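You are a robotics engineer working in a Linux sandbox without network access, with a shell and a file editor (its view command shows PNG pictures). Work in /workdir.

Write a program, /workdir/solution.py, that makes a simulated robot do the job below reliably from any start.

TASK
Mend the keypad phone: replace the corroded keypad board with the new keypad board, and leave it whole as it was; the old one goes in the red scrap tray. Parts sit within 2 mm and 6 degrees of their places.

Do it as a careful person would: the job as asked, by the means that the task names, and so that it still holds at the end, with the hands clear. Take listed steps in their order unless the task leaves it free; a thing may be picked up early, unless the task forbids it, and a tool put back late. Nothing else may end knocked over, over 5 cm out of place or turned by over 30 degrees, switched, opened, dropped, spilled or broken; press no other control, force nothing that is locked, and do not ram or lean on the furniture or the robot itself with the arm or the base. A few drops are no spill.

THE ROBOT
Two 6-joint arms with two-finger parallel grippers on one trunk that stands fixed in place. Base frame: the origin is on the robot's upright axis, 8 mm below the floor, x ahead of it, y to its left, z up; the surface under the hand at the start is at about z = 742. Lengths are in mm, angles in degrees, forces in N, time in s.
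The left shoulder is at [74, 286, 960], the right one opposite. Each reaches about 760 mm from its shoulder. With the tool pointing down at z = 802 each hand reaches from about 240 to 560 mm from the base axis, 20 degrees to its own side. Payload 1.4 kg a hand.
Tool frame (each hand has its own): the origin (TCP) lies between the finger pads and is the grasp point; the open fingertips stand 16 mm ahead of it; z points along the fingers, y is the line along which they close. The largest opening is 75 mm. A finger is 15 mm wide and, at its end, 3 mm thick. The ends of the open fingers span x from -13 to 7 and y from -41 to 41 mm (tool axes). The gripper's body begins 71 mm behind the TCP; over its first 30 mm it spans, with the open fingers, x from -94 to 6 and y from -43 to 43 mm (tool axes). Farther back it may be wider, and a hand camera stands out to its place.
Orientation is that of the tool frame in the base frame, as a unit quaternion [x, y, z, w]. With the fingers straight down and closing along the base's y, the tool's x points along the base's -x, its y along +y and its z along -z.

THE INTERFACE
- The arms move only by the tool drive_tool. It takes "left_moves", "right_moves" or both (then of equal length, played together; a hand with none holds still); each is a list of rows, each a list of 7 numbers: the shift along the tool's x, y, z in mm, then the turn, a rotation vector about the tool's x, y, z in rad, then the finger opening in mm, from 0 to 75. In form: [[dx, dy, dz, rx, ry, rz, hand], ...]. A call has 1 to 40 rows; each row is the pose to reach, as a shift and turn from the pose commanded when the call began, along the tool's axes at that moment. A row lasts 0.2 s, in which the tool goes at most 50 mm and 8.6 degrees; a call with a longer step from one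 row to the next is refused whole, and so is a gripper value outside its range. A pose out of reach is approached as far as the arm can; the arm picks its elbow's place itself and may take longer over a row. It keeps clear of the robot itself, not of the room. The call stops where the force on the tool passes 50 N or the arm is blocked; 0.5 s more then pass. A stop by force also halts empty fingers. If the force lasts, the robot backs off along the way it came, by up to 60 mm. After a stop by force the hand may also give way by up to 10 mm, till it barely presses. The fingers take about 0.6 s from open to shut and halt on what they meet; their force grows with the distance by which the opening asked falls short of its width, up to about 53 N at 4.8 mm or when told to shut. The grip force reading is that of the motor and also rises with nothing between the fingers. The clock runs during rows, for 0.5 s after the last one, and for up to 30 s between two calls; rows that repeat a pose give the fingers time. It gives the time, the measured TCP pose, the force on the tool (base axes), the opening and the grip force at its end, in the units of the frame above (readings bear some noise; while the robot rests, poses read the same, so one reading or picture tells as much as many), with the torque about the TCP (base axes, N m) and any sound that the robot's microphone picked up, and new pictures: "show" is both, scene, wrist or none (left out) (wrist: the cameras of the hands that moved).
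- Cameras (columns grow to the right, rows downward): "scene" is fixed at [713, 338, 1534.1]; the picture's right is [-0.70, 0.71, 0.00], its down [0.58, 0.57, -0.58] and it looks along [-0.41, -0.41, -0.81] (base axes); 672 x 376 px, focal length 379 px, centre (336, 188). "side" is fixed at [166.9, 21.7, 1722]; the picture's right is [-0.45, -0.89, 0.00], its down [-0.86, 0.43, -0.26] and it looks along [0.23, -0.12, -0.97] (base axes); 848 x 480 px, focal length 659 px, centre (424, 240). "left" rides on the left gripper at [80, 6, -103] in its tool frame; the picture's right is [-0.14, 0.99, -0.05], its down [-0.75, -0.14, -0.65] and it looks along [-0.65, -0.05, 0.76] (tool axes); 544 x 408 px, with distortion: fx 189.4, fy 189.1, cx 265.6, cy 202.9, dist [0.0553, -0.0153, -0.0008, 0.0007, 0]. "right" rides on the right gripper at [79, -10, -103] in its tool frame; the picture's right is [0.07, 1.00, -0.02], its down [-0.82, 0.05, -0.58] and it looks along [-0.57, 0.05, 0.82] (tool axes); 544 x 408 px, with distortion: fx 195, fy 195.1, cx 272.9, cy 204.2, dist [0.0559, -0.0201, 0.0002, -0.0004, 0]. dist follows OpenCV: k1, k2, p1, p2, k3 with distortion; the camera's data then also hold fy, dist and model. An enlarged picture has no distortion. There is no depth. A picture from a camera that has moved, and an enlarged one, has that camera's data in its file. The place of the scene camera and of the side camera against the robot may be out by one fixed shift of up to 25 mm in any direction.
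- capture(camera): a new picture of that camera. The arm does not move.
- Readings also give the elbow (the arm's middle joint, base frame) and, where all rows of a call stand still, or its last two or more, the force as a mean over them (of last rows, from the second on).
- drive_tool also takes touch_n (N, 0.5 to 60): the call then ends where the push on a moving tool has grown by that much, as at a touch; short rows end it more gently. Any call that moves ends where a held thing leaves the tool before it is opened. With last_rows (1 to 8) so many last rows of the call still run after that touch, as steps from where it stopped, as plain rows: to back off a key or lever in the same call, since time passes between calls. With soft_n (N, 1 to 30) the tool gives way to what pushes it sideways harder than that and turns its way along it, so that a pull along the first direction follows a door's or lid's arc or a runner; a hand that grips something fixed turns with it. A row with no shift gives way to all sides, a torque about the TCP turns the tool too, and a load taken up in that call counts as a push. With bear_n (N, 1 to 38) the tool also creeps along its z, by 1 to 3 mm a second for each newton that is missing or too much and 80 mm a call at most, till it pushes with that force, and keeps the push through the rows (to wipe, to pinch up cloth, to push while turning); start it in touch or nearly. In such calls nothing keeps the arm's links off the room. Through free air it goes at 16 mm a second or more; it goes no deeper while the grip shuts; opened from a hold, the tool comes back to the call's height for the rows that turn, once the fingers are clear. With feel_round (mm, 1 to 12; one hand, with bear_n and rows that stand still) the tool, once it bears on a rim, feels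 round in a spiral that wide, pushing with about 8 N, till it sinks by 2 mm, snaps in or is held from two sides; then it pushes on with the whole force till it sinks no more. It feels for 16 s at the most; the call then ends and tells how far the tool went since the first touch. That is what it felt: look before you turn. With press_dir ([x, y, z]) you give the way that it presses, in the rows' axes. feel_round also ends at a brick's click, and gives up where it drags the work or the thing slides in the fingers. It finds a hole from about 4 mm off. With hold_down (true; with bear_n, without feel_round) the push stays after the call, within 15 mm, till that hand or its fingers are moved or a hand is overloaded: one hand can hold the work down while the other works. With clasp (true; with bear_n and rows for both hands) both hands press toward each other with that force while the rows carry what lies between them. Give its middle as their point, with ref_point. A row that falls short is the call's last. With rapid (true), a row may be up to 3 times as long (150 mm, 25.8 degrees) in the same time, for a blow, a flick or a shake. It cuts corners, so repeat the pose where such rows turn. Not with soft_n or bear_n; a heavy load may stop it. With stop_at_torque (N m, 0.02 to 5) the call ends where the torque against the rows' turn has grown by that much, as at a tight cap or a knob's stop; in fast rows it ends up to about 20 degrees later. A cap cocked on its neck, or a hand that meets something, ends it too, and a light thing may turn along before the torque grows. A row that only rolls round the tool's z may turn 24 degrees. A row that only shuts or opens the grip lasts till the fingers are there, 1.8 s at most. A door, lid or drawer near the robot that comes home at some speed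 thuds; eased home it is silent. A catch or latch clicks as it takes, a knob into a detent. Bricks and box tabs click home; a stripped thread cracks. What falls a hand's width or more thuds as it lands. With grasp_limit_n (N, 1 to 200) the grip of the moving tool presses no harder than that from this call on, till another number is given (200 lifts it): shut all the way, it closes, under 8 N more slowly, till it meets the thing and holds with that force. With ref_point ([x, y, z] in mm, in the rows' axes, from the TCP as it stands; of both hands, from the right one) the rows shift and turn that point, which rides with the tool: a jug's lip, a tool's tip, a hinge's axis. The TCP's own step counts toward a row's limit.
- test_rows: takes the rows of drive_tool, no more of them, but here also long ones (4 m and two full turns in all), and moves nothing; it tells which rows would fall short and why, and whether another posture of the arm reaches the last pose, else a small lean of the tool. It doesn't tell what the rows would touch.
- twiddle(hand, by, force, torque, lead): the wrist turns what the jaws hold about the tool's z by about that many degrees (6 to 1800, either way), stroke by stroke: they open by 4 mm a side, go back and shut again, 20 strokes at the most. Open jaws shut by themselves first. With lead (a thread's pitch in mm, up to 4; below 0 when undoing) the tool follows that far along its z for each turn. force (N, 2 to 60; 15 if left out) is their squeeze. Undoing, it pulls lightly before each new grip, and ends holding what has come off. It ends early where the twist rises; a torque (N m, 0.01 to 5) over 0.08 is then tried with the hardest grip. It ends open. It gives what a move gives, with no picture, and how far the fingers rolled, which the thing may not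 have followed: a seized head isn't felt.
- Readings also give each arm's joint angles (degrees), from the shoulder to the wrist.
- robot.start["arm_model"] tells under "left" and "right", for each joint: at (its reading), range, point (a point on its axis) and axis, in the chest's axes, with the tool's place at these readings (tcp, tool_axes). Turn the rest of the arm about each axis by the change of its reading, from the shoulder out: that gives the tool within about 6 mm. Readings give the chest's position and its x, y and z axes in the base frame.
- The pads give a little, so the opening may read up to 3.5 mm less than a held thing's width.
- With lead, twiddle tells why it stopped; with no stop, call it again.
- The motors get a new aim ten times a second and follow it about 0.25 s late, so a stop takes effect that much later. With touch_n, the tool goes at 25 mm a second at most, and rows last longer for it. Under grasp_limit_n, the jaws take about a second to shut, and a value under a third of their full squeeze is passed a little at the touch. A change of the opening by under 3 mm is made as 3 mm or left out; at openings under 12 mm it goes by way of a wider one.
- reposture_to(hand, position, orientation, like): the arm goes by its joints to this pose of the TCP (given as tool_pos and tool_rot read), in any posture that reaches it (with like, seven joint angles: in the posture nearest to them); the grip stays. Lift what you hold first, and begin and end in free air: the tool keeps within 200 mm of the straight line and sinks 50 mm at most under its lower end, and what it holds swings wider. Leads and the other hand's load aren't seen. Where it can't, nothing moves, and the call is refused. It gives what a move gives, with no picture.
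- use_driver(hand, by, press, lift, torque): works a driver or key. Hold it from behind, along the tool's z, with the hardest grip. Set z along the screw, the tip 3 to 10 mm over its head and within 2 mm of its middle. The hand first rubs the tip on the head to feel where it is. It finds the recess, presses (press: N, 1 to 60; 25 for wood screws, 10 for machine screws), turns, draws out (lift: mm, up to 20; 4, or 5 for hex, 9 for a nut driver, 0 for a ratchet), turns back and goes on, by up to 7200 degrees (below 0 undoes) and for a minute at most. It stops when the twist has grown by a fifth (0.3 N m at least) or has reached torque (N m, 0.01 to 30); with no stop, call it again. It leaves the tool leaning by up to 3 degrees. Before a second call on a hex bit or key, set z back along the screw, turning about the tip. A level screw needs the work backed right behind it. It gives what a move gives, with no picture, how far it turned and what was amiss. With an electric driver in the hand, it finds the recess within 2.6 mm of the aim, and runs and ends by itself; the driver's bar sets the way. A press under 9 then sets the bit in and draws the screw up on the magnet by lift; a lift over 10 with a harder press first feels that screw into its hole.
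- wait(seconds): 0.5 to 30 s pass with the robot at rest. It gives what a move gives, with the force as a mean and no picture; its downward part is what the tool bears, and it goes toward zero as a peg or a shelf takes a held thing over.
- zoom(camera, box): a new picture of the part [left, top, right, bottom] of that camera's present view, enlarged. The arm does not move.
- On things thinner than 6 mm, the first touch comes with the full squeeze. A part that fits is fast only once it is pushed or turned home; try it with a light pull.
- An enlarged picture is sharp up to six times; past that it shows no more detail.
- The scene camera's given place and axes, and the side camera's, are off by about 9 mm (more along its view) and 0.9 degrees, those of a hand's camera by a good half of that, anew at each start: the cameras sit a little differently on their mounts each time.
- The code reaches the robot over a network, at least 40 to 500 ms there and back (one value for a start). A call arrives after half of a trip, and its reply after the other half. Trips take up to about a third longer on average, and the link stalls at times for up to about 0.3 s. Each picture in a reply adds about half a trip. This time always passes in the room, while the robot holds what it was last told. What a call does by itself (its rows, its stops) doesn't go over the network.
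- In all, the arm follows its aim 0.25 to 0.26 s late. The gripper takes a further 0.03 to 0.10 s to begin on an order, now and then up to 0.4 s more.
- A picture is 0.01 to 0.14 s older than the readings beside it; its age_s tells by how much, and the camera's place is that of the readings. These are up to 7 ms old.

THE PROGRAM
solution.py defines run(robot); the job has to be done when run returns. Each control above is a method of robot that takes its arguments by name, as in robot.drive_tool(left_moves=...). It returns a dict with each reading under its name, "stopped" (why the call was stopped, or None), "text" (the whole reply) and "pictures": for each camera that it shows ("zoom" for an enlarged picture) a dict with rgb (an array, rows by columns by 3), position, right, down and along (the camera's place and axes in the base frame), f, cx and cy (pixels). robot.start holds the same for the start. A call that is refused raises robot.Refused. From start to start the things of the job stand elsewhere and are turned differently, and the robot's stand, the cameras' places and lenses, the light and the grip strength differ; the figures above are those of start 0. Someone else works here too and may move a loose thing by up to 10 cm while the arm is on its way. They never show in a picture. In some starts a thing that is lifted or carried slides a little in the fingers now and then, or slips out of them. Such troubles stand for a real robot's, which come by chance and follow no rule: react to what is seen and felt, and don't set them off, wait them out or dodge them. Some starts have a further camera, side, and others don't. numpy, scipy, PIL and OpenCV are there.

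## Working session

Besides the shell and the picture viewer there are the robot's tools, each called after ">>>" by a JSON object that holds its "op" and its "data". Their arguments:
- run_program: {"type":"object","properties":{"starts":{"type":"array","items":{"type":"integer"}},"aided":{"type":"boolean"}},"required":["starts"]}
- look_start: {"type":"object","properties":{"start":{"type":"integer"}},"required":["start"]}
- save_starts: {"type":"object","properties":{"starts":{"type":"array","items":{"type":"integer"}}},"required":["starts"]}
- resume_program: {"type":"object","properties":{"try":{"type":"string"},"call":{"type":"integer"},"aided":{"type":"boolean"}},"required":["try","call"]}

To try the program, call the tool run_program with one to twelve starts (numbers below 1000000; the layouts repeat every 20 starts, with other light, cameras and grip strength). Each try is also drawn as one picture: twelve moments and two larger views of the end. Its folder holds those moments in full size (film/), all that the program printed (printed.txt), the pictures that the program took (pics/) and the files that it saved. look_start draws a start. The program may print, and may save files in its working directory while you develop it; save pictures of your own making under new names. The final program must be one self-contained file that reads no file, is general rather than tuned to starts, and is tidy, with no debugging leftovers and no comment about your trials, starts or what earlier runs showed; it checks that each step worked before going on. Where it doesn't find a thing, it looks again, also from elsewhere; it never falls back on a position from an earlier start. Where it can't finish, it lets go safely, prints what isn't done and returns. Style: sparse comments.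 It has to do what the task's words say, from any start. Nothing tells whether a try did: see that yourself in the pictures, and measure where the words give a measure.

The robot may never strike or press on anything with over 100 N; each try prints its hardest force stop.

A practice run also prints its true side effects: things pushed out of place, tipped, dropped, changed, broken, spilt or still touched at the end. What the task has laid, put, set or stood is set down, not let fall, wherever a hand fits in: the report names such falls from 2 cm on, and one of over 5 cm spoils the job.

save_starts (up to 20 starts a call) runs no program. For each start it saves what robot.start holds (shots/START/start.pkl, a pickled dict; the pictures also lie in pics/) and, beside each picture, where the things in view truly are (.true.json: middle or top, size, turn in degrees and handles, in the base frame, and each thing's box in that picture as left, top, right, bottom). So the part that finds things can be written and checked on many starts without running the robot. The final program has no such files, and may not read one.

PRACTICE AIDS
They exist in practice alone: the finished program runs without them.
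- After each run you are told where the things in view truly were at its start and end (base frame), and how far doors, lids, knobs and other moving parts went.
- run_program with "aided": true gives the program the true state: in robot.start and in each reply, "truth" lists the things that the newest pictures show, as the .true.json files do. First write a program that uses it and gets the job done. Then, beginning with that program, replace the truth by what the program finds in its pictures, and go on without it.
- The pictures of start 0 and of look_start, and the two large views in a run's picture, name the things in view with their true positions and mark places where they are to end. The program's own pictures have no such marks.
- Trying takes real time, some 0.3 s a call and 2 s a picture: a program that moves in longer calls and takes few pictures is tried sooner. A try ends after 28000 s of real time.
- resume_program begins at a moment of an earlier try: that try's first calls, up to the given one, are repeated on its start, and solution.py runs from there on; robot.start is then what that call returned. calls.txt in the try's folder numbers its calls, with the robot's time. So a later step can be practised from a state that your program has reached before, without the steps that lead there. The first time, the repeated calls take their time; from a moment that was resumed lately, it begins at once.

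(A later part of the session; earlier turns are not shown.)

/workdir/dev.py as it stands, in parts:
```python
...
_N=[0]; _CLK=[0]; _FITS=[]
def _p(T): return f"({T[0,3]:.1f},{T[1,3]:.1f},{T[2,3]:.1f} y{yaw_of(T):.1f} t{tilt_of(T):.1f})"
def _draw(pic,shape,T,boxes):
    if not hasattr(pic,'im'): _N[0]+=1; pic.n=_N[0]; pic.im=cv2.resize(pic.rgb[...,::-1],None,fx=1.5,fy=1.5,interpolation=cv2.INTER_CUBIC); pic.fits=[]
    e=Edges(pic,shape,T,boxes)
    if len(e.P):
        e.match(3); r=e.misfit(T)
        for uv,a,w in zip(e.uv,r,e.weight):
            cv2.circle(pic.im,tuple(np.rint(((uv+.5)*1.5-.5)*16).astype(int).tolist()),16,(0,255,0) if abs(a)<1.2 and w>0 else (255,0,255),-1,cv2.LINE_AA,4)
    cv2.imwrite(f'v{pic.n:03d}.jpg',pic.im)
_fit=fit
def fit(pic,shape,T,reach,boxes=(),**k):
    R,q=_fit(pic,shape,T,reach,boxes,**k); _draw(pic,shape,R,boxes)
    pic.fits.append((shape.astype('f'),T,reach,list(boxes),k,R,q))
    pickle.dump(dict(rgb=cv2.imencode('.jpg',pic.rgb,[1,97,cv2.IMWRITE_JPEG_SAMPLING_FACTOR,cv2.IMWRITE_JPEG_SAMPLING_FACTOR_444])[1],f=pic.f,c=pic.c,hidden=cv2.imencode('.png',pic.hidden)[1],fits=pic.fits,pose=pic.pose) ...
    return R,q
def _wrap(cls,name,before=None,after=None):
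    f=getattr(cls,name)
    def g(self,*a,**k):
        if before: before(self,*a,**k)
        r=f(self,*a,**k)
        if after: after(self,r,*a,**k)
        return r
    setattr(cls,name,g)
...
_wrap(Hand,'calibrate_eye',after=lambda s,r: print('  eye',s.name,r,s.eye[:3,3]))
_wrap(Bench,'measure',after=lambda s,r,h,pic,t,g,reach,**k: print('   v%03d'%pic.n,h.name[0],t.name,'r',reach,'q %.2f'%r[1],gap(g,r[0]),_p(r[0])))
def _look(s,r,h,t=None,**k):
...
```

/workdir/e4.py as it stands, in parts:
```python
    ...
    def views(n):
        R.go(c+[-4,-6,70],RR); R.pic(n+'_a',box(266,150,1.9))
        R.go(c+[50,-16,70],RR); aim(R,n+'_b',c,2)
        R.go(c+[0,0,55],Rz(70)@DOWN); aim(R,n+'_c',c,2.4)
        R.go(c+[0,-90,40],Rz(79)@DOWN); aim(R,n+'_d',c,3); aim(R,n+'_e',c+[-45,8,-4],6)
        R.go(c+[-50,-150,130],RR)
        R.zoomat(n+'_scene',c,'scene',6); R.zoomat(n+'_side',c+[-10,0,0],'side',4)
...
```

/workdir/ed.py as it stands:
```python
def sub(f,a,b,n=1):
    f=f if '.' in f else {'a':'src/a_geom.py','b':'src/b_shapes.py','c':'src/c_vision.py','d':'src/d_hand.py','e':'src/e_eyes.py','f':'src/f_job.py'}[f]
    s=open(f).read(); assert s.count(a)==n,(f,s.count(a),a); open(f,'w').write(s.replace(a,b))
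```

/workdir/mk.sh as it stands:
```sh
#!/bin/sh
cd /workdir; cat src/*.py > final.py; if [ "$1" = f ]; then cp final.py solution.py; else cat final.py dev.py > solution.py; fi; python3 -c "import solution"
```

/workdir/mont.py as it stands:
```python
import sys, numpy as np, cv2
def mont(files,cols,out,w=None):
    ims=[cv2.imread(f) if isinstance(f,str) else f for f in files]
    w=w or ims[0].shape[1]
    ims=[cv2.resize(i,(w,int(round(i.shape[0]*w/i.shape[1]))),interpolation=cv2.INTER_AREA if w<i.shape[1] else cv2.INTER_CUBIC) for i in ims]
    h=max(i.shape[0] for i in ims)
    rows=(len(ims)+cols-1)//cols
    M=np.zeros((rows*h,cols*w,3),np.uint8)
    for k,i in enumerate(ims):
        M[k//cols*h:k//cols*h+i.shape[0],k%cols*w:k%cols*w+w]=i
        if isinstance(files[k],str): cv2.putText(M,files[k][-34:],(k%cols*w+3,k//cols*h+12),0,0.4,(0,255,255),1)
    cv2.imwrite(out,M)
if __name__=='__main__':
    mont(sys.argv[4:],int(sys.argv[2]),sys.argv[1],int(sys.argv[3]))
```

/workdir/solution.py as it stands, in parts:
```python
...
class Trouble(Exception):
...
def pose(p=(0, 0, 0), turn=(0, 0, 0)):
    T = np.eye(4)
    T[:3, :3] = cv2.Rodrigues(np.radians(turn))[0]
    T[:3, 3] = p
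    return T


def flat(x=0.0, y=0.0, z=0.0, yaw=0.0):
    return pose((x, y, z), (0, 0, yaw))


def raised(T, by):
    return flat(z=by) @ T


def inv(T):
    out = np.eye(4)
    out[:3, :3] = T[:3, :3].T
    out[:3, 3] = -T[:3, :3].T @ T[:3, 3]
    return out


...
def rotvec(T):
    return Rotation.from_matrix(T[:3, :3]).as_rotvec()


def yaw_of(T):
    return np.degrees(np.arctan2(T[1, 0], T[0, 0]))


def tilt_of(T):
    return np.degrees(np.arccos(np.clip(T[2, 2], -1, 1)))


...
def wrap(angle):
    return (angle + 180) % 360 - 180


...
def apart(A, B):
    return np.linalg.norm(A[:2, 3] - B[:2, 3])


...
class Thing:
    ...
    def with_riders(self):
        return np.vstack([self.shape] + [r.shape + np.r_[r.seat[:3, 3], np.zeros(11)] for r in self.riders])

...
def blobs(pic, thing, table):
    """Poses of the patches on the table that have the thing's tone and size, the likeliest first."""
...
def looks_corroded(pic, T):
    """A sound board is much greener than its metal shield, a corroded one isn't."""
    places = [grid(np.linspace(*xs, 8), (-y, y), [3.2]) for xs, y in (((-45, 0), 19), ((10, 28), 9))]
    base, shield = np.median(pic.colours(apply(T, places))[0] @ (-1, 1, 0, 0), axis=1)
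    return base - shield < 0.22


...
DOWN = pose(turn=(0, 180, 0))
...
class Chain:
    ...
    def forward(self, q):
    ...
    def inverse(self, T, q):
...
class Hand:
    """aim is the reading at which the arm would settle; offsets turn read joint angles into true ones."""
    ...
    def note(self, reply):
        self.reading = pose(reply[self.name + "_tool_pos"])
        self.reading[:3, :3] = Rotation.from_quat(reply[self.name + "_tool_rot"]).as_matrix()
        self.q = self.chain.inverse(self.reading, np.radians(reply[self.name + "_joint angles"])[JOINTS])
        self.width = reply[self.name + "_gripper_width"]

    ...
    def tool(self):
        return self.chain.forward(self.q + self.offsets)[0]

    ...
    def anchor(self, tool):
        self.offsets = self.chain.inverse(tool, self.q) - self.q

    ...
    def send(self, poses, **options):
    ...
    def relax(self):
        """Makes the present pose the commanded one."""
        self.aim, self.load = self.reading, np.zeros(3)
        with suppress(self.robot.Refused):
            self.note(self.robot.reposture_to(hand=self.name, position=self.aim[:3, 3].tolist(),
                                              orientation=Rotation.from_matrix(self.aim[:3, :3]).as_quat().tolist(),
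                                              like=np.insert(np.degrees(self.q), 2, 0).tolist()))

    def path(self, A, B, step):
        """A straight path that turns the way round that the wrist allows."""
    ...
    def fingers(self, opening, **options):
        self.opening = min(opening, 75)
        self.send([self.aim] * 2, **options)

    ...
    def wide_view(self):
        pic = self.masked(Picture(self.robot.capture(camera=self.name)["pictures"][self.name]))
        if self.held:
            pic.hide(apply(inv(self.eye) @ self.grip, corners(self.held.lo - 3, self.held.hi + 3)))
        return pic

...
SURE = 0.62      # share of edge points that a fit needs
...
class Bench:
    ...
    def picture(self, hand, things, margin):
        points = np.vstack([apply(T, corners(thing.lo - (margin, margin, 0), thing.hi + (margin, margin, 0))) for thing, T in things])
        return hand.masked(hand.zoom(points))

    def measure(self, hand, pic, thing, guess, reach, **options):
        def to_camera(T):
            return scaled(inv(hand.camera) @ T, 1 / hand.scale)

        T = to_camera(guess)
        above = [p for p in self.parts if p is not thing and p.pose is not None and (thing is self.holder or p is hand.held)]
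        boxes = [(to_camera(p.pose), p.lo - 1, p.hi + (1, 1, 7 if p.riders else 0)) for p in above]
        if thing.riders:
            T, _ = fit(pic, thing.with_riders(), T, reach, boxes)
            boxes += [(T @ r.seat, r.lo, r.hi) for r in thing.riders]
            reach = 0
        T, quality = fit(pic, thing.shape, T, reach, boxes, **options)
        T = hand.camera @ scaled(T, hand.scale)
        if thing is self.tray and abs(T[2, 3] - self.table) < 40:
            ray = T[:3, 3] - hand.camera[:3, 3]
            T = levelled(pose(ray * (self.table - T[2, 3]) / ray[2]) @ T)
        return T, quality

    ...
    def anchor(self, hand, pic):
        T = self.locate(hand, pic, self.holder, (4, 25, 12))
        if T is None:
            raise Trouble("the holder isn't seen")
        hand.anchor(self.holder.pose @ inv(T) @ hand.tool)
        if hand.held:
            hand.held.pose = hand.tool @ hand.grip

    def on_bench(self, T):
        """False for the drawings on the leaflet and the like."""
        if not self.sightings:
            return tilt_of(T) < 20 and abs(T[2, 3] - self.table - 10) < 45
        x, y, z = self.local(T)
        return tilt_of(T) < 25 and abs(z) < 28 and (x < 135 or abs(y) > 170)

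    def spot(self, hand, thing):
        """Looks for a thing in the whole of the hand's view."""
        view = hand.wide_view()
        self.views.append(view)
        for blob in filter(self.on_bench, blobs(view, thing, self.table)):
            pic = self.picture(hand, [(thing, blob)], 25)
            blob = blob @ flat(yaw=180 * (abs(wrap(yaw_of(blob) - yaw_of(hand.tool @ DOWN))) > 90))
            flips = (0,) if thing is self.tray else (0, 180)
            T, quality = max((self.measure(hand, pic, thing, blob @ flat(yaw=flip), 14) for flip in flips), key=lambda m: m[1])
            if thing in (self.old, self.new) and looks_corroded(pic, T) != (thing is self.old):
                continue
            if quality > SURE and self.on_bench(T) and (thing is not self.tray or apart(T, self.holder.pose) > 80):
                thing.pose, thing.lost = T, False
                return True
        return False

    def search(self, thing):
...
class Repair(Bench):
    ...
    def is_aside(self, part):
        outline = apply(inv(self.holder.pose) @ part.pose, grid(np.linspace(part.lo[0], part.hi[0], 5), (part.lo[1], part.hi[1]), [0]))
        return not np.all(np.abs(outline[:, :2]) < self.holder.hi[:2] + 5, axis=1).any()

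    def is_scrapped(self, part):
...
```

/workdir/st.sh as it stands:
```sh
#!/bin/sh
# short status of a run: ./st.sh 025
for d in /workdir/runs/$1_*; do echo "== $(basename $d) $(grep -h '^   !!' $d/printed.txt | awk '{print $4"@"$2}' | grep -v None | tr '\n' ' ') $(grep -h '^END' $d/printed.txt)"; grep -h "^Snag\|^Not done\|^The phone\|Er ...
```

```bash
cd /workdir && cp -r src bak/src034; ./st.sh 034; grep -A22 "^> stance" runs/034_start24/printed.txt | grep -v "^   v\|in holder" | cut -c1-150; for s in 21 24 26 33 36 37 38 39; do grep -m1 "bear" runs/034_start$s/printed.txt; done
```

```text
== 034_start21 pop@150 snap@553  END t 568 cpu 7
      1 The phone is mended and the corroded board is in the scrap tray.
== 034_start24 pop@114 snap@567  END t 580 cpu 8
      1 The phone is mended and the corroded board is in the scrap tray.
== 034_start26 pop@114 snap@535  END t 548 cpu 7
      1 The phone is mended and the corroded board is in the scrap tray.
== 034_start33 pop@119 snap@487  END t 501 cpu 6
      1 The phone is mended and the corroded board is in the scrap tray.
== 034_start36 pop@138 snap@647  END t 661 cpu 9
      1 Snag: the right arm stopped in row 20 (right hand): the held thing left the tool; the commanded pose is now the measured one.
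      1 The phone is mended and the corroded board is in the scrap tray.
== 034_start37 pop@120 snap@553  END t 567 cpu 7
      1 The phone is mended and the corroded board is in the scrap tray.
== 034_start38 pop@111 snap@511  END t 525 cpu 7
      1 The phone is mended and the corroded board is in the scrap tray.
== 034_start39 pop@124 snap@658  END t 672 cpu 8
      1 Snag: the left arm stopped in row 2 (left hand): the held thing left the tool; the commanded pose is now the measured one.
      1 The phone is mended and the corroded board is in the scrap tray.
> stance right (42.6,0.0,18.2 y0.0 t12.0) (254.8,-62.2,780.7 y46.9 t44.0)
    go r (324.5,-79.8,805.0 y-5.2 t12.0) err [-0.7 -0.5 -1.1] [0.  0.2 0. ] short -1.1 F [-0.3  0.6  0.3] se e90
    go r (324.5,-79.7,774.9 y-5.2 t12.0) err [-0.3 -0.3  0.7] [-0.1  0.1  0. ] short 0.7 F [ 0.8  0.5 -0.2] se e91
    go r (324.6,-79.7,768.9 y-5.2 t12.0) err [-0.3  0.4  0.1] [-0.   0.1 -0. ] short 0.0 F [-1.6 -0.3  0.8] se e92
   fingers 60.0 60.1
    go l (252.9,-40.0,806.7 y46.9 t44.0) err [-1.2  0.  -1.1] [-0.2  0.1 -0.4] short -1.1 F [-0.5 -0.2 -1.2] se e137
    go l (254.8,-62.2,788.7 y46.9 t44.0) err [-0.6  0.3  0.3] [-0.1  0.  -0.1] short 0.2 F [ 0.3 -0.5 -0.6] se e135
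    go l (254.8,-62.2,779.7 y46.9 t44.0) err [-0.1  0.6  4.3] [0.2 0.1 0.1] short 4.2 F [-1.2  1.2  2. ] to e135
   bear left [  2.5   0.  -14. ] [-2.8  1.5 14.4]
   !! 114 right pop None [ 0.9 -0.6  0.1]
   fingers 0 51.0
    go r (324.6,-79.8,775.8 y-5.2 t12.2) err [ 0.9 -0.2 -4.8] [ 1.2 -0.3 -0. ] short -4.8 F [-0.3  0.9 -1.6] to e91
    go r (324.6,-79.8,779.8 y-5.2 t12.2) err [ 0.9 -0.3 -8.1] [ 1.3 -0.6  0.2] short -8.2 F [ 1.7  1.9 -2. ] to e91
    go r (324.7,-79.8,783.8 y-5.2 t12.2) err [  1.3  -0.1 -11.2] [ 1.6 -0.9  0.2] short -11.3 F [ 0.8  0.9 -4.6] to e91
    go r (324.7,-79.8,787.8 y-5.2 t12.2) err [  1.1  -0.5 -14.3] [ 1.4 -1.1  0.6] short -14.4 F [ 1.1  1.8 -5.5] to e91
    go r (324.7,-79.8,791.8 y-5.2 t12.2) err [  1.2  -0.4 -17.8] [ 1.7 -1.   0.4] short -17.9 F [ 1.6  3.7 -6.6] to e91
   bear right [  2.5   0.  -14. ] [-1.8  0.3 12.2]
   bear left [  2.5   0.  -14. ] [-2.8  1.5 14.4]
   bear left [  2.5   0.  -14. ] [-3.2  1.9 13.7]
   bear left [  2.5   0.  -14. ] [-2.6  2.1 14.4]
   bear left [  2.5   0.  -14. ] [-2.7  1.9 13.5]
   bear right [  2.5   0.  -14. ] [-2.   1.2 12.9]
   bear right [  2.5   0.  -14. ] [-3.  -0.8 13.1]
   bear left [  2.5   0.  -14. ] [-2.8  0.8 13.1]
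```

```bash
cd /workdir && for f in $(grep -l "left the tool" runs/034_*/printed.txt); do echo == $f; grep -B4 -A22 "!!.*left the tool" $f | grep -v "^Snag\|fingers" | cut -c1-130; done; grep "^>" runs/034_start24/printed.txt | cut -c1-90 | tail -24
```

```text
== runs/034_start36/printed.txt
    go r (269.5,-236.1,782.5 y93.0 t0.1) err [ 0.1  0.2 -0.4] [-0.1  0.1  0.2] short -0.4 F [-1.1 -1.  -0.7] se e142
   v041 r new board r 4 q 0.87 [ 0.2  0.2 -0.1 -0.2 -0.  -0. ] (269.6,-236.7,766.0 y92.9 t0.4)
> put_in_phone right (305.5,-22.6,748.8 y3.3 t0.0) t 400
   !! 405 right None stopped in row 20 (right hand): the held thing left the tool; the commanded pose is now the measured one [ 1.
> empty_hands t 405
    go r (307.3,-25.6,801.6 y4.2 t0.4) err [-2.5 -1.6 -1.1] [ 0.3  0.4 -0.1] short -1.2 F [-0.4 -1.4 -0.4] se e95
> install new board t 413
> search new board t 413
    go r (307.6,-25.6,917.6 y3.3 t0.0) err [-1.  -1.7 -9.5] [ 0.6  1.  -0.4] short -9.7 F [ 0.2  0.  -1. ]  e81
> spot right new board t 416
   v042 r new board r 14 q 0.71 [11.8  6.  -8.3 -1.1 -1.2 -0.8] (422.4,323.3,729.2 y38.5 t1.6)
   v042 r new board r 14 q 0.41 [-10.9  -5.7  -7.8   1.3   1.   -0.6] (422.0,322.5,729.7 y-141.3 t1.6)
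   v043 r new board r 14 q 0.99 [-4.7  0.7  9.6 21.  -0.6 -0.7] (309.8,-55.1,747.2 y3.3 t21.0)
   v043 r new board r 14 q 0.16 [ 3.2  0.  -6.3 -1.6 -0.1 -0.8] (311.3,-55.7,731.2 y-176.7 t1.6)
> pick new board right 0 0 t 416
    go r (311.0,-60.3,787.4 y3.3 t21.0) err [-1.2 -0.7 -1.9] [0.3 0.2 0.2] short -2.0 F [0.9 0.6 0.5] se e117
   v044 r phone holder r 4 q 0.95 [ 1.1 -0.   0.1  0.3 -0.2 -0.1] (306.6,-22.5,739.7 y3.2 t0.3)
   v044 r new board r 4 q 0.83 [-3.2  0.3  2.   0.3  1.3 -0. ] (306.6,-55.7,749.1 y3.8 t21.3)
    go r (308.1,-61.0,768.8 y3.8 t21.3) err [1.  0.3 0.6] [ 0.2 -0.1  0. ] short 0.6 F [1.6 0.  0.4] se e117
   v045 r phone holder r 4 q 0.96 [-0.3  0.2  0.2 -0.1 -0.1 -0.1] (305.2,-22.4,739.8 y3.3 t0.1)
   v045 r new board r 4 q 0.79 [ 0.8  0.2 -1.4  0.4 -0.8 -0.1] (307.3,-55.0,748.0 y3.3 t21.7)
    go r (308.6,-60.3,761.6 y3.3 t21.7) err [1.5 0.3 1.2] [-0.2 -0.  -0.1] short 1.3 F [1.9 0.3 0.3] seto e118
    go r (309.9,-59.8,781.4 y3.5 t21.8) err [ 0.1 -1.2 -1.1] [ 0.2  0.  -0. ] short -1.2 F [ 0.7 -0.4 -0.1] se e117
== runs/034_start39/printed.txt
     in holder corroded board [ 0.1  0.3 -0.  -0.1  0.1 -0. ] [0.3 0.1]
    go l (405.6,-62.1,761.5 y-3.7 t15.0) err [-1.   2.4 -1.6] [-0.3  0.3  0. ] short -1.7 F [-2.5  2.6  0.3] se e64
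    go l (405.6,-62.1,761.5 y-3.7 t15.0) err [ 1.2 -1.   1.7] [ 0.1 -0.3  0.1] short 1.7 F [ 2.  -2.9 -0.8] se e63
    go l (405.6,-62.1,761.5 y-3.7 t15.0) err [ 0.3 -0.8  1.6] [ 0.1 -0.  -0. ] short 1.6 F [ 0.1 -0.1  0.5] se e63
   !! 270 left None stopped in row 2 (left hand): the held thing left the tool; the commanded pose is now the measured one [ 1.  -
> empty_hands t 270
    go l (406.9,-64.2,798.7 y-3.7 t15.3) err [-1.   0.2 -1.2] [-0.2  0.2 -0.1] short -1.3 F [-3.7  3.   0.1] se e60
> scrap corroded board t 278
> search scrap tray t 278
    go l (465.7,212.2,914.7 y-3.6 t0.0) err [ 0.4 -1.8  4.1] [-0.2 -0.7 -0.3] short 4.1 F [ 0.4 -0.1 -0.1]  e57
> spot left scrap tray t 283
   v028 l scrap tray r 14 q 0.62 [ -1.6 -15.6  -6.    0.    0.   -0.2] (405.1,-56.1,728.7 y-3.6 t0.0)
   v029 l scrap tray r 14 q 0.97 [-1.6  0.3 -6.   0.   0.   0.3] (517.3,214.0,728.7 y-9.8 t0.0)
> pick corroded board left 15 0 t 283
    go l (405.6,-62.1,788.0 y-3.7 t15.0) err [-0.2  1.1 -2.1] [-0.1  0.3  0.1] short -2.2 F [-2.3  2.3 -0.8] se e62
   v030 l phone holder r 4 q 0.98 [ 0.   0.1 -0.2 -0.   0.  -0.1] (407.1,-62.4,736.5 y-3.7 t0.0)
   v030 l corroded board r 4 q 0.94 [-0.  -0.3  0.   0.1 -0.1  0. ] (407.1,-62.5,745.5 y-3.6 t0.0)
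     in holder corroded board [ 0. -0.  0. -0.  0.  0.] [0.1 0.1]
    go l (405.5,-62.4,767.5 y-3.6 t15.0) err [-0.2 -0.1 -1.1] [-0.  -0.1 -0.1] short -1.1 F [-1.1  0.9  0.4] se e63
   v031 l phone holder r 4 q 0.96 [-0.8 -0.8 -0.4 -0.1 -0.  -0.1] (406.3,-63.2,736.3 y-3.7 t0.1)
   v031 l corroded board r 4 q 0.93 [ 0.  -0.  -0.1 -0.1  0.  -0. ] (407.1,-62.5,745.5 y-3.7 t0.2)
     in holder corroded board [ 0.  -0.1 -0.  -0.1  0.1 -0. ] [0.1 0.1]
    go l (405.5,-62.4,761.5 y-3.7 t15.0) err [-1.1 -0.7 -0.1] [0.1 0.1 0.3] short -0.1 F [-2.8  2.4  0.2] se e63
    go l (405.1,-62.2,775.2 y-3.8 t14.9) err [-0.4  1.4  0. ] [-0.   0.  -0.1] short 0.0 F [ 0.8 -0.4 -0.3] shto e63
> pull_cover t 74
> stance right (42.6,0.0,18.2 y0.0 t12.0) (254.8,-62.2,780.7 y46.9 t44.0)
> keys False q 0.96 [ 0.7 -0.8 -0.7  0.1 -0.3  0.1] cover [-0.1 -0.   9.9  0.1 -0.3  0.2]
> put_on_table right (267.6,-180.0,736.2 y-4.9 t0.0) t 152
> take_off mid frame t 174
> pick mid frame right 0 0 t 174
> put_on_table right (286.7,29.1,736.2 y-5.4 t0.0) t 205
> scrap corroded board t 226
> search scrap tray t 226
> spot left scrap tray t 235
> pick corroded board right 0 0 t 235
> put_on_table right (293.5,103.8,736.2 y-5.2 t0.0) t 267
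> pick corroded board left 10 0 t 289
> put_in_tray left (386.7,220.5,739.7 y-58.4 t0.0) t 322
> install new board t 358
> pick new board right 0 0 t 358
> put_in_phone right (282.1,-75.9,753.2 y-5.2 t0.0) t 389
> install mid frame t 419
> pick mid frame left 0 0 t 419
> put_in_phone left (282.1,-75.9,756.4 y-5.2 t0.0) t 452
> install front cover t 495
> pick front cover right 0 0 t 495
> put_in_phone right (282.1,-75.9,750.7 y-5.2 t0.0) t 523
> press_cover t 552
```

View /workdir/runs/034_start24/film.png

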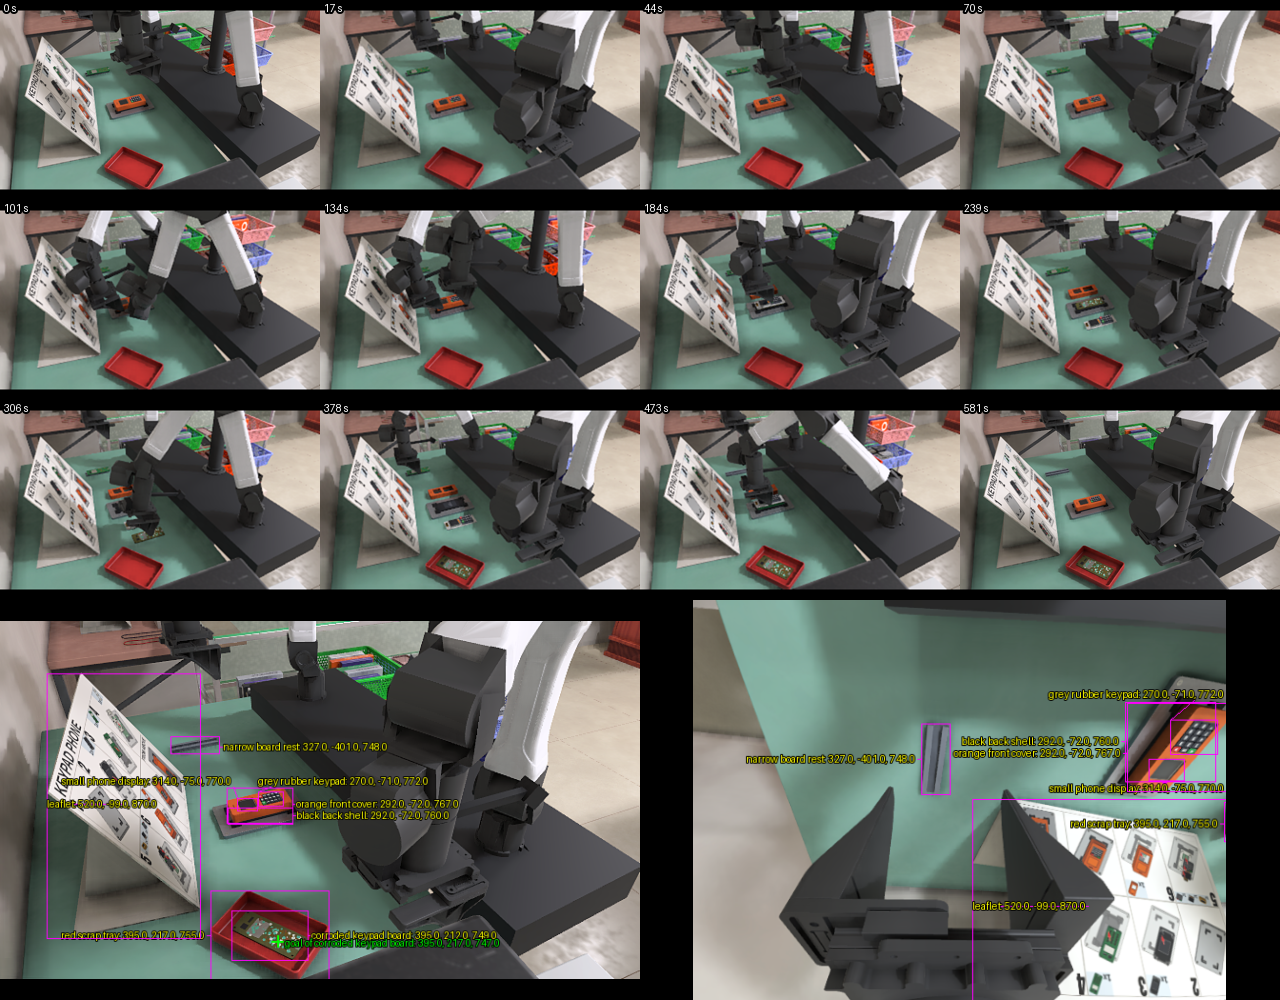

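```bash
cd /workdir && cat > grips.py <<'E'
import re,glob,sys,numpy as np
num=r'-?\d+\.?\d*'
rows=[]
for f in sorted(sum((glob.glob(f'runs/{r}_*/printed.txt') for r in sys.argv[1:]),[])):
    L=open(f).read().split('\n'); cur=None; last=None; sc=1
    for l in L:
        if l.startswith('  scale'): sc=float(l.split()[2])
        if l.startswith('> pick'):
            cur=dict(run=f[5:-12],what=' '.join(l.split()[2:4])[:10],lean=l.split()[5],h=l.split()[4][0],z=[],held=False,slip=''); rows.append(cur)
        if l.startswith('    go'):
            v=[float(x) for x in re.findall(num,l)]; last=dict(z=v[2]+v[7],short=v[11],to='to' in l.split()[-2],F=v[14],roll=v[8])
        if cur is None: continue
        if l.startswith('   fingers 0'): cur.update(held=True,w=float(l.split()[2])/sc,table=last['to'],short=last['short'],roll=last['roll'])
        elif l.startswith('   fingers') and cur['held']: cur=None; continue
        if 'left the tool' in l and '!!' in l: cur['slip']='SLIP'
        if cur['held'] and l.startswith('   v') and cur['what'] in l and ' r 4 ' in l:
            g=[float(x) for x in re.findall(num,l[l.index('['):])]; cur['z'].append('%.1f(%.1f,%.1f)'%(last['z']-g[8]-16,g[3],g[4]))
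for r in sorted(rows,key=lambda r:(r['what'],r.get('table',0),r.get('short',0)>1.5)):
    if r['held'] and r['table'] and 'cover' not in r['what'] and (r['short']>1 or r['slip']): print(r['run'],r['what'],r['h'],r['lean'],'short',r['short'],'roll',r['roll'],'w %.1f'%r['w'],*r['z'][:3],r['slip'])
E
python3 grips.py 025 026 029 034
```

```text
029_start22 corroded b l 25 short 1.5 roll -0.1 w 41.4 2.1(0.0,0.0) 1.9(0.1,0.2) 
026_start4 corroded b l 10 short 1.7 roll -0.2 w 41.6 1.3(-0.1,-0.1) 1.0(0.2,0.1) 
034_start24 corroded b l 10 short 1.6 roll 0.0 w 41.7 1.4(-0.1,-0.1) 1.2(0.1,0.1) 
026_start0 mid frame r 0 short 2.0 roll -0.3 w 43.9 0.1(-0.0,0.1) -0.1(-0.2,0.2) -0.1(0.2,-0.2) 
026_start12 mid frame l 0 short 2.5 roll 0.2 w 43.5 0.5(-0.2,0.1) 0.5(-0.0,-0.1) 0.4(-0.1,0.1) 
026_start4 mid frame l 0 short 2.9 roll 0.3 w 43.8 0.4(-0.1,-0.2) 0.5(0.0,-0.2) 0.2(-0.0,0.2) 
026_start5 mid frame r 5 short 2.1 roll -0.4 w 43.8 0.9(-0.0,-0.0) 0.7(-0.0,0.1) 0.8(0.0,-0.0) 
026_start6 mid frame l 0 short 2.2 roll -0.0 w 43.6 0.3(-0.1,0.1) 0.2(-0.3,-0.0) 0.1(-0.2,0.0) 
029_start22 mid frame l 0 short 2.5 roll 0.1 w 43.5 0.4(-0.1,-0.1) 0.3(-0.1,-0.0) 0.3(-0.1,0.1) 
029_start23 mid frame l 0 short 3.7 roll 0.2 w 43.6 SLIP
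029_start23 mid frame l 0 short 2.4 roll 0.3 w 43.6 0.2(-0.0,-0.0) 0.1(-0.0,0.1) -0.1(0.1,-0.1) 
029_start27 mid frame r 0 short 1.8 roll -0.3 w 44.0 0.1(0.1,-0.1) 0.1(-0.0,-0.2) 0.5(0.1,-0.4) 
029_start28 mid frame l 0 short 2.2 roll -0.0 w 43.6 0.1(0.1,0.0) 0.2(-0.2,0.1) 0.0(-0.0,-0.0) 
029_start29 mid frame l 0 short 2.3 roll 0.1 w 43.4 0.3(-0.3,0.1) 0.2(-0.1,-0.1) 0.0(0.1,0.1) 
029_start30 mid frame l 0 short 3.2 roll 0.1 w 43.8 1.3(-0.0,0.1) 1.3(-0.1,-0.0) 1.3(0.1,0.1) 
029_start31 mid frame l 0 short 1.9 roll 0.3 w 43.9 0.1(-0.0,0.1) 0.0(0.2,0.0) -0.1(-0.2,0.0) 
029_start34 mid frame l 0 short 1.9 roll 0.2 w 43.6 0.2(-0.2,-0.1) 0.1(-0.2,-0.0) -0.2(0.4,-0.0) 
029_start35 mid frame l 0 short 2.5 roll -0.0 w 43.6 0.4(0.1,-0.5) 0.4(-0.1,0.0) 0.3(0.1,-0.5) 
034_start21 mid frame r 0 short 2.0 roll -0.0 w 43.6 0.2(0.0,0.2) 0.0(0.0,0.1) 0.1(-0.1,-0.0) 
034_start24 mid frame l 0 short 2.7 roll 0.3 w 43.6 -0.1(0.1,-0.4) 0.0(-0.1,-0.1) -0.1(-0.0,0.1) 
034_start26 mid frame l 0 short 2.3 roll 0.2 w 43.6 0.8(0.1,0.0) 0.7(-0.2,0.0) 0.6(-0.0,-0.0) 
034_start33 mid frame l 0 short 2.5 roll -0.0 w 43.7 0.3(-0.2,-0.6) 0.2(0.1,-0.1) 0.4(-0.1,-0.1) 
034_start36 mid frame l 0 short 2.7 roll 0.2 w 43.4 0.4(0.3,-0.3) 0.4(-0.2,-0.0) 0.3(0.2,0.1) 
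034_start37 mid frame r 0 short 1.7 roll 0.2 w 43.5 0.0(-0.1,0.9) -0.1(-0.0,0.0) -0.1(0.0,0.0) 
034_start38 mid frame l 0 short 1.9 roll 0.2 w 43.5 0.2(-0.1,0.0) 0.3(0.1,-0.0) 0.1(-0.1,-0.0) 
034_start39 mid frame r 0 short 2.4 roll -0.1 w 44.0 1.4(-0.0,0.1) 1.5(-0.2,0.0) 1.1(0.0,0.2) 
026_start0 new board r 0 short -0.0 roll 0.1 w 41.9 -1.3(-0.5,0.2) SLIP
026_start6 new board r 0 short 1.5 roll 0.0 w 41.6 0.2(0.1,0.0) 0.1(0.0,0.0) 0.2(0.0,0.0) 
029_start22 new board r 0 short 1.3 roll 0.0 w 41.6 0.4(0.0,-0.1) 0.2(-0.1,0.2) -0.0(0.1,0.0) 
029_start23 new board r 30 short 1.2 roll 0.0 w 41.9 1.2(0.1,0.1) 1.3(-0.0,-0.0) 
029_start28 new board r 0 short 1.0 roll -0.0 w 41.6 0.1(0.1,-0.1) SLIP
029_start30 new board r 15 short 1.3 roll -0.0 w 41.7 1.7(-0.0,-0.1) 1.7(0.0,0.0) 0.5(0.2,0.7) 
029_start34 new board l 5 short 1.5 roll -0.1 w 41.7 1.4(0.1,-0.3) 1.0(-0.1,0.1) 1.0(-0.0,0.1) 
034_start26 new board r 0 short 1.5 roll 0.0 w 41.5 0.2(-0.1,0.0) -0.1(-0.1,0.1) -0.2(0.2,0.1) 
034_start36 new board r 0 short 1.3 roll -0.2 w 41.6 -1.5(1.2,0.1) -0.6(0.1,0.0) -0.4(0.0,0.0) 
034_start37 new board r 0 short 1.4 roll 0.3 w 41.7 0.2(0.2,-0.1) -0.1(0.0,0.4) -0.3(0.0,0.1) 
034_start39 new board r 0 short 1.5 roll 0.1 w 42.1 0.2(0.0,-0.2) -0.1(-0.1,0.2) -0.1(0.1,0.1) 
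026_start0 new board r 0 short 1.6 roll -0.2 w 41.7 0.1(-0.1,-0.1) SLIP
026_start0 new board r 0 short 5.1 roll -0.5 w 0.0 
026_start0 new board r 0 short 5.2 roll -0.3 w 41.7 0.6(0.1,-0.0) 1.9(-0.1,0.1) 1.8(-0.0,0.0) 
026_start5 new board r 5 short 1.6 roll -0.0 w 41.8 1.4(0.1,0.1) 1.4(-0.1,0.1) 1.3(0.0,0.0) 
029_start23 new board l 5 short 2.1 roll 0.1 w 41.9 1.1(-0.1,-0.2) 1.2(-0.1,0.0) 0.5(-0.0,0.4) 
034_start36 new board r 0 short 1.7 roll 0.2 w 41.6 0.1(-0.2,-0.0) SLIP
034_start38 new board r 0 short 1.7 roll 0.0 w 41.8 0.6(-0.1,-0.1) 0.4(0.1,0.1) 0.3(-0.1,0.0) 
```

```bash
cd /workdir && awk '$2>390 && $2<408' runs/034_start36/calls.txt; awk '$2>428 && $2<438' runs/029_start23/calls.txt; python3 mont.py view/a.png 2 600 runs/034_start36/v041.jpg runs/029_start28/v041.jpg
```

```text
148 392.3 s drive_tool
149 394.9 s drive_tool
150 399.6 s drive_tool
151 399.8 s zoom
152 405.4 s drive_tool
153 406.6 s wait
154 407.8 s wait
170 430.3 s drive_tool
171 432.8 s drive_tool
172 435.9 s drive_tool
173 436.9 s wait
```

View /workdir/view/a.png

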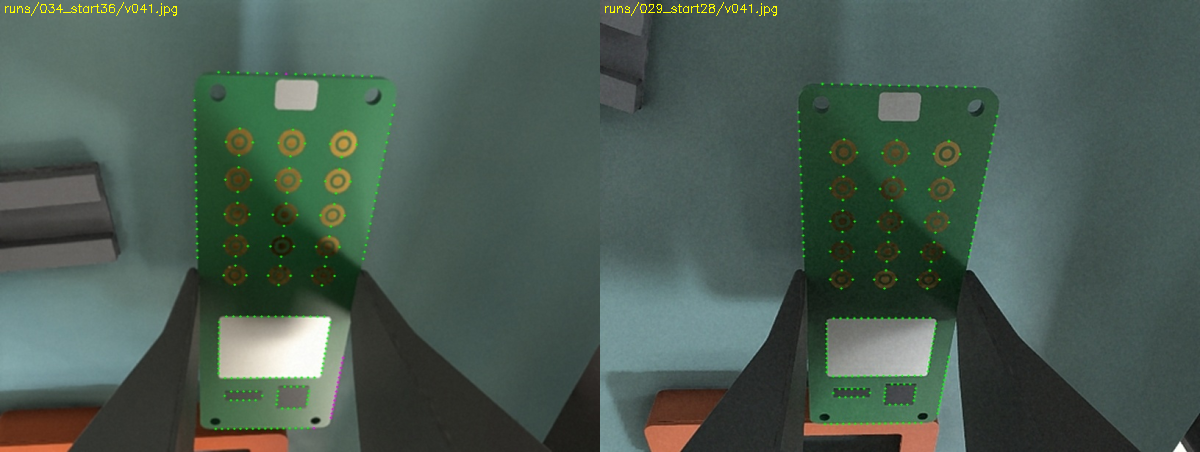

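```bash
cd /workdir && grep "^  holder" runs/034_start36/printed.txt | tail -1; cat src/*.py > solution.py && cat >> solution.py <<'E'
def run(robot):
    np.set_printoptions(precision=1,suppress=True)
    h=Hand.__new__(Hand); n='right'
    h.robot,h.name=robot,n; h.chain=Chain(robot.start,n); h.q=h.chain.q0; h.offsets=np.zeros(6); h.note(robot.start); h.aim=h.reading; h.opening=0
    h.anchor(flat(269.6,-235.9,782.1,93)@DOWN)
    A=h.tool; B=flat(305.5,-22.6,782.5,3.3)@DOWN
    P=[h.chain.forward(h.chain.inverse(T,h.q)-h.offsets)[0] for T in h.path(A,B,18)]
    print(len(P))
    try:
        for i in range(0,len(P),4):
            h.send(P[i:i+4]); print(i,h.tool[:3,3],tilt_of(h.tool@DOWN),h.width)
        for i in range(3): h.note(robot.wait(seconds=5)); print(h.width)
    except Trouble as e: print(e,h.tool[:3,3])
E
```

```text
  holder (305.5,-22.6,739.6 y3.3 t0.0) [ 2.   0.2 -0.2 -1.5  1.9  2. ] [-1.7  0.2  0.9  1.4  0.7 -1.2]
```

>>> {"op": "resume_program", "data": {"try": "034_start36", "call": 151}}

```text
start 36: the program ran to its end; ended at 407 s after 4 calls; force stops 0; side effects: none; picture: runs/035_start36/film.png
truly, at the start (base frame, mm): new keypad board middle [389.0, -222.0, 743.0], turned 99.0 degrees; grey rubber keypad middle [286.0, -18.0, 762.0], turned -85.0 degrees; small phone display middle [332.0, -14.0, 760.0], turned -85.0 degrees; black back shell middle [310.0, -16.0, 750.0], turned -85.0 degrees; orange front cover middle [310.0, -16.0, 757.0], turned -85.0 degrees; scrap top [410.0, 314.0, 737.0], turned -50.0 degrees; narrow board rest middle [388.0, -220.0, 737.0], turned -79.0 degrees; red scrap tray middle [410.0, 314.0, 745.0], turned -50.0 degrees; leaflet middle [566.0, 10.0, 865.0], turned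 -89.0 degrees
truly, at the end (base frame, mm): new keypad board middle [309.0, -64.0, 744.0], turned -74.0 degrees; white mid frame middle [296.0, 87.0, 736.0], turned -84.0 degrees; grey rubber keypad middle [273.0, 85.0, 742.0], turned -84.0 degrees; small phone display middle [319.0, 89.0, 740.0], turned -83.0 degrees; gold earpiece middle [348.0, 92.0, 740.0], turned -84.0 degrees; black back shell middle [310.0, -16.0, 750.0], turned -85.0 degrees; orange front cover middle [316.0, -117.0, 743.0], turned -81.0 degrees; corroded keypad board middle [409.0, 323.0, 739.0], turned -49.0 degrees; scrap top [406.0, 318.0, 737.0], turned -50.0 degrees; narrow board rest middle [388.0, -220.0, 737.0], turned -79.0 degrees; leaflet middle [566.0, 10.0, 865.0], turned -89.0 degrees; red scrap tray middle [406.0, 318.0, 745.0], turned -50.0 degrees
18
0 [ 274.9 -210.4  782.9] 0.5138761832645112 42.7
4 [ 284.8 -149.3  782.5] 0.730886662291035 42.7
8 [295.6 -78.1 785.1] 0.4643753004911108 42.7
the right arm stopped in row 4 (right hand): the held thing left the tool; the commanded pose is now the measured one [305.6 -30.2 786.6]
```

```bash
cd /workdir && python3 - <<'E'
from ed import sub
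sub('solution.py','''    print(len(P))
    try:
''','''    try:
        h.fingers(0,grasp_limit_n=45); print(h.width)
''')
E
```

```text
(no output)
```

>>> {"op": "resume_program", "data": {"try": "034_start36", "call": 151}}

```text
start 36: the program ran to its end; ended at 426 s after 9 calls; force stops 0; side effects: kp board is still touched; picture: runs/036_start36/film.png
truly, at the start (base frame, mm): new keypad board middle [389.0, -222.0, 743.0], turned 99.0 degrees; grey rubber keypad middle [286.0, -18.0, 762.0], turned -85.0 degrees; small phone display middle [332.0, -14.0, 760.0], turned -85.0 degrees; black back shell middle [310.0, -16.0, 750.0], turned -85.0 degrees; orange front cover middle [310.0, -16.0, 757.0], turned -85.0 degrees; scrap top [410.0, 314.0, 737.0], turned -50.0 degrees; narrow board rest middle [388.0, -220.0, 737.0], turned -79.0 degrees; red scrap tray middle [410.0, 314.0, 745.0], turned -50.0 degrees; leaflet middle [566.0, 10.0, 865.0], turned -89.0 degrees
truly, at the end (base frame, mm): new keypad board middle [311.0, -17.0, 772.0], turned -85.0 degrees; white mid frame middle [296.0, 87.0, 736.0], turned -84.0 degrees; grey rubber keypad middle [273.0, 85.0, 742.0], turned -84.0 degrees; small phone display middle [319.0, 89.0, 740.0], turned -83.0 degrees; gold earpiece middle [348.0, 92.0, 740.0], turned -84.0 degrees; black back shell middle [310.0, -16.0, 750.0], turned -85.0 degrees; orange front cover middle [316.0, -115.0, 743.0], turned -82.0 degrees; corroded keypad board middle [409.0, 323.0, 739.0], turned -49.0 degrees; scrap top [406.0, 318.0, 737.0], turned -50.0 degrees; narrow board rest middle [388.0, -220.0, 737.0], turned -79.0 degrees; leaflet middle [566.0, 10.0, 865.0], turned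 -89.0 degrees; red scrap tray middle [406.0, 318.0, 745.0], turned -50.0 degrees; coiled cable middle [245.0, 709.0, 904.0]; bottom right small parts cabinet drawer middle [423.0, 732.0, 927.0], slid to 0.0 (shut 0.0, open 125.0)
truly, parts that move: bottom right small parts cabinet drawer slides from 0 (shut) to 125 (open) mm: 0 at the start, 0 to 0 on the way, 0 at the end
42.7
0 [ 273.7 -210.9  782.5] 0.41697866304316017 42.7
4 [ 284.  -146.6  784. ] 0.4731466370164943 42.7
8 [296.8 -79.1 784. ] 0.46228489391847166 42.7
12 [305.  -31.7 785.4] 0.5751512682130794 42.7
16 [306.1 -23.8 785.6] 0.5221015874603948 42.7
42.7
42.7
42.7
```

```bash
cd /workdir && python3 - <<'E'
from ed import sub
sub('solution.py','''grasp_limit_n=45); print(h.width)''','''grasp_limit_n=18); print(h.width)''')
sub('solution.py',''' print(i,h.tool[:3,3],tilt_of(h.tool@DOWN),h.width)''',''' print(i,h.width)''')
E
```

```text
(no output)
```

>>> {"op": "resume_program", "data": {"try": "034_start36", "call": 151}}

```text
start 36: the program ran to its end; ended at 425 s after 9 calls; force stops 0; side effects: kp board is still touched; picture: runs/037_start36/film.png
truly, at the start (base frame, mm): new keypad board middle [389.0, -222.0, 743.0], turned 99.0 degrees; grey rubber keypad middle [286.0, -18.0, 762.0], turned -85.0 degrees; small phone display middle [332.0, -14.0, 760.0], turned -85.0 degrees; black back shell middle [310.0, -16.0, 750.0], turned -85.0 degrees; orange front cover middle [310.0, -16.0, 757.0], turned -85.0 degrees; scrap top [410.0, 314.0, 737.0], turned -50.0 degrees; narrow board rest middle [388.0, -220.0, 737.0], turned -79.0 degrees; red scrap tray middle [410.0, 314.0, 745.0], turned -50.0 degrees; leaflet middle [566.0, 10.0, 865.0], turned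 -89.0 degrees
truly, at the end (base frame, mm): new keypad board middle [311.0, -18.0, 772.0], turned -85.0 degrees; white mid frame middle [296.0, 87.0, 736.0], turned -84.0 degrees; grey rubber keypad middle [273.0, 85.0, 742.0], turned -84.0 degrees; small phone display middle [319.0, 89.0, 740.0], turned -83.0 degrees; gold earpiece middle [348.0, 92.0, 740.0], turned -84.0 degrees; black back shell middle [310.0, -16.0, 750.0], turned -85.0 degrees; orange front cover middle [316.0, -115.0, 743.0], turned -82.0 degrees; corroded keypad board middle [409.0, 323.0, 739.0], turned -49.0 degrees; scrap top [406.0, 318.0, 737.0], turned -50.0 degrees; narrow board rest middle [388.0, -220.0, 737.0], turned -79.0 degrees; leaflet middle [566.0, 10.0, 865.0], turned -89.0 degrees; red scrap tray middle [406.0, 318.0, 745.0], turned -50.0 degrees; coiled cable middle [245.0, 709.0, 904.0]; bottom right small parts cabinet drawer middle [423.0, 732.0, 927.0], slid to 0.0 (shut 0.0, open 125.0)
truly, parts that move: bottom right small parts cabinet drawer slides from 0 (shut) to 125 (open) mm: 0 at the start, 0 to 0 on the way, 0 at the end
42.7
0 42.7
4 42.7
8 42.7
12 42.7
16 42.7
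42.7
42.7
42.7
```

```bash
cd /workdir; cat > p1.py <<'E'
from ed import sub
sub('e','''        if thing.riders:
            T, _ = fit(pic, thing.with_riders(), T, reach, boxes)
            boxes += [(T @ r.seat, r.lo, r.hi) for r in thing.riders]
            reach = 0
        T, quality = fit(pic, thing.shape, T, reach, boxes, **options)
''','''        T, quality = fit(pic, thing.with_riders(), T, reach, boxes)
        if thing.riders:
            T, outline = fit(pic, thing.shape, T, 0, boxes + [(T @ r.seat, r.lo, r.hi) for r in thing.riders])
            quality = 0.75 * outline + 0.25 * quality
''')
sub('e','def measure(self, hand, pic, thing, guess, reach, **options):','def measure(self, hand, pic, thing, guess, reach):')
sub('e','''        return tilt_of(T) < 25 and abs(z) < 28 and (x < 135 or abs(y) > 170)
''','''        in_shell = abs(x) < 50 and abs(y) < 20 and z < -8
        return tilt_of(T) < 45 and -28 < z < 40 and (x < 135 or abs(y) > 170)
'''.replace('''        in_shell = abs(x) < 50 and abs(y) < 20 and z < -8
''',''))
sub('e','''    def spot(self, hand, thing):
        """Looks for a thing in the whole of the hand's view."""
        view = hand.wide_view()
        self.views.append(view)
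        for blob in filter(self.on_bench, blobs(view, thing, self.table)):
            pic = self.picture(hand, [(thing, blob)], 25)
            blob = blob @ flat(yaw=180 * (abs(wrap(yaw_of(blob) - yaw_of(hand.tool @ DOWN))) > 90))
            flips = (0,) if thing is self.tray else (0, 180)
            T, quality = max((self.measure(hand, pic, thing, blob @ flat(yaw=flip), 14) for flip in flips), key=lambda m: m[1])
            if thing in (self.old, self.new) and looks_corroded(pic, T) != (thing is self.old):
                continue
            if quality > SURE and self.on_bench(T) and (thing is not self.tray or apart(T, self.holder.pose) > 80):
                thing.pose, thing.lost = T, False
                return True
        return False
''','''    def plausible(self, pic, thing, T):
        if thing in (self.old, self.new) and looks_corroded(pic, T) != (thing is self.old):
            return False
        return self.on_bench(T) and (thing is not self.tray or apart(T, self.holder.pose) > 80)

    def guesses(self, hand, thing):
        """Pictures, each with poses to try: on patches of the thing's colour, then round where it was lost."""
        self.views.append(hand.wide_view())
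        heading = yaw_of(thing.pose if thing is self.frame else hand.tool @ DOWN)
        for blob in filter(self.on_bench, blobs(self.views[-1], thing, self.table)):
            poses = [blob @ flat(yaw=flip) for flip in (0, 180)]
            if thing in (self.tray, self.frame):
                poses = [T for T in poses if abs(wrap(yaw_of(T) - heading)) <= 90]
            yield self.picture(hand, [(thing, blob)], 25), poses
        if thing.lost and thing is not self.tray:
            last = flat(*thing.pose[:2, 3], self.table + 12, yaw_of(thing.pose))
            shifts = product((0, -20, 20), range(-60, 61, 20), (0, -18, 18), (0, -22, 22))
            yield self.picture(hand, [(thing, last)], 60), [last @ flat(x, y, 0, yaw) @ pose(turn=(roll, 0, 0)) for x, y, yaw, roll in shifts]

    def spot(self, hand, thing):
        """Looks for a thing in the whole of the hand's view."""
        best, found = SURE, None
        for pic, poses in self.guesses(hand, thing):
            for guess in poses:
                T, quality = self.measure(hand, pic, thing, guess, 14)
                if quality > 0.45:
                    T, quality = self.measure(hand, pic, thing, T, 4)
                if quality > best and self.plausible(pic, thing, T):
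                    best, found = quality, T
            if best > 0.78:
                break
        if found is not None:
            thing.pose, thing.lost = found, False
        return found is not None
''')
sub('f','''        return not np.all(np.abs(outline[:, :2]) < self.holder.hi[:2] + 5, axis=1).any()
''','''        return tilt_of(part.pose) < 4 and not np.all(np.abs(outline[:, :2]) < self.holder.hi[:2] + 5, axis=1).any()
''')
sub('dev.py',"_wrap(Bench,'measure',after=lambda s,r,h,pic,t,g,reach,**k: print(","_wrap(Bench,'measure',after=lambda s,r,h,pic,t,g,reach,**k: (len(pic.fits)<9 or r[1]>pic.best+.02) and (setattr(pic,'best',max(r[1],pic.best)) or True) and print(")
sub('dev.py',"pic.fits=[]","pic.fits=[]; pic.best=0.5")
sub('dev.py',"""    R,q=_fit(pic,shape,T,reach,boxes,**k); _draw(pic,shape,R,boxes)
""","""    R,q=_fit(pic,shape,T,reach,boxes,**k)
    if len(getattr(pic,'fits',()))>8 and q<max(pic.best+.02,.7): return R,q
    _draw(pic,shape,R,boxes)
""")
E
python3 p1.py; cat > drop2.py <<'E'

# ---- practice only: let go of parts at random in mid-carry
_rng=np.random.default_rng(); _send=Hand.send; _left={}; _count={}
MEAN={'front cover':260,'mid frame':1e9,'corroded board':330,'new board':380}
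def _send2(s,poses,**k):
    p=s.held
    if p and p.name in MEAN and s.opening==0 and _count.get(p.name,0)<2 and not _pulling[0]:
        _left.setdefault(p.name,_rng.uniform(15,1.3*MEAN[p.name]))
        P=np.array([T[:3,3] for T in (s.aim,*poses)]); P[1:-1]=(P[:-2]+2*P[1:-1]+P[2:])/4
        d=np.linalg.norm(np.diff(P,axis=0),axis=1); d[d<4]=0; c=np.cumsum(d)
        if c[-1]>_left[p.name]:
            i=int(np.argmax(c>_left[p.name])); del _left[p.name]; _count[p.name]=_count.get(p.name,0)+1
            if i>30: _send(s,poses[:i-8]); poses=poses[i-8:]; i=8
            cut=poses[:i+3]
            rows=[[float(v) for v in (*D[:3,3],*rotvec(D),0 if j<i else min(75,s.width+8))] for j,D in enumerate(inv(s.aim)@T for T in cut)]
            s.note(s.robot.drive_tool(**{s.name+'_moves':rows})); s.aim=cut[-1]
            _send(s,[raised(s.aim,12)]); _send(s,[s.aim]*3); s.relax()
            print('DROP',p.name,_p(inv(_S[0].holder.pose)@cut[i]@s.grip),'t',round(_CLK[0]))
            raise Trouble('let go')
        _left[p.name]-=c[-1]
    _send(s,poses,**k)
Hand.send=_send2
_pulling=[False]; _S=[None]
_wrap(Repair,'stance',before=lambda s:(_pulling.__setitem__(0,True),_S.__setitem__(0,s)))
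_wrap(Repair,'lift',before=lambda s,h:_pulling.__setitem__(0,False))
_wrap(Repair,'search',after=lambda s,r,t: s.sightings and t is not s.tray and print('FOUND',t.name,_p(inv(s.holder.pose)@t.pose),'v%03d'%_N[0]))
E
sed -i 's/"^Snag\\|/"^DROP\\|^FOUND\\|^Snag\\|/; s/| cut -c1-150 | uniq -c/| grep -v "let go" | cut -c1-120 | uniq -c/' st.sh; ./mk.sh; cat drop2.py >> solution.py
```

```text
(no output)
```

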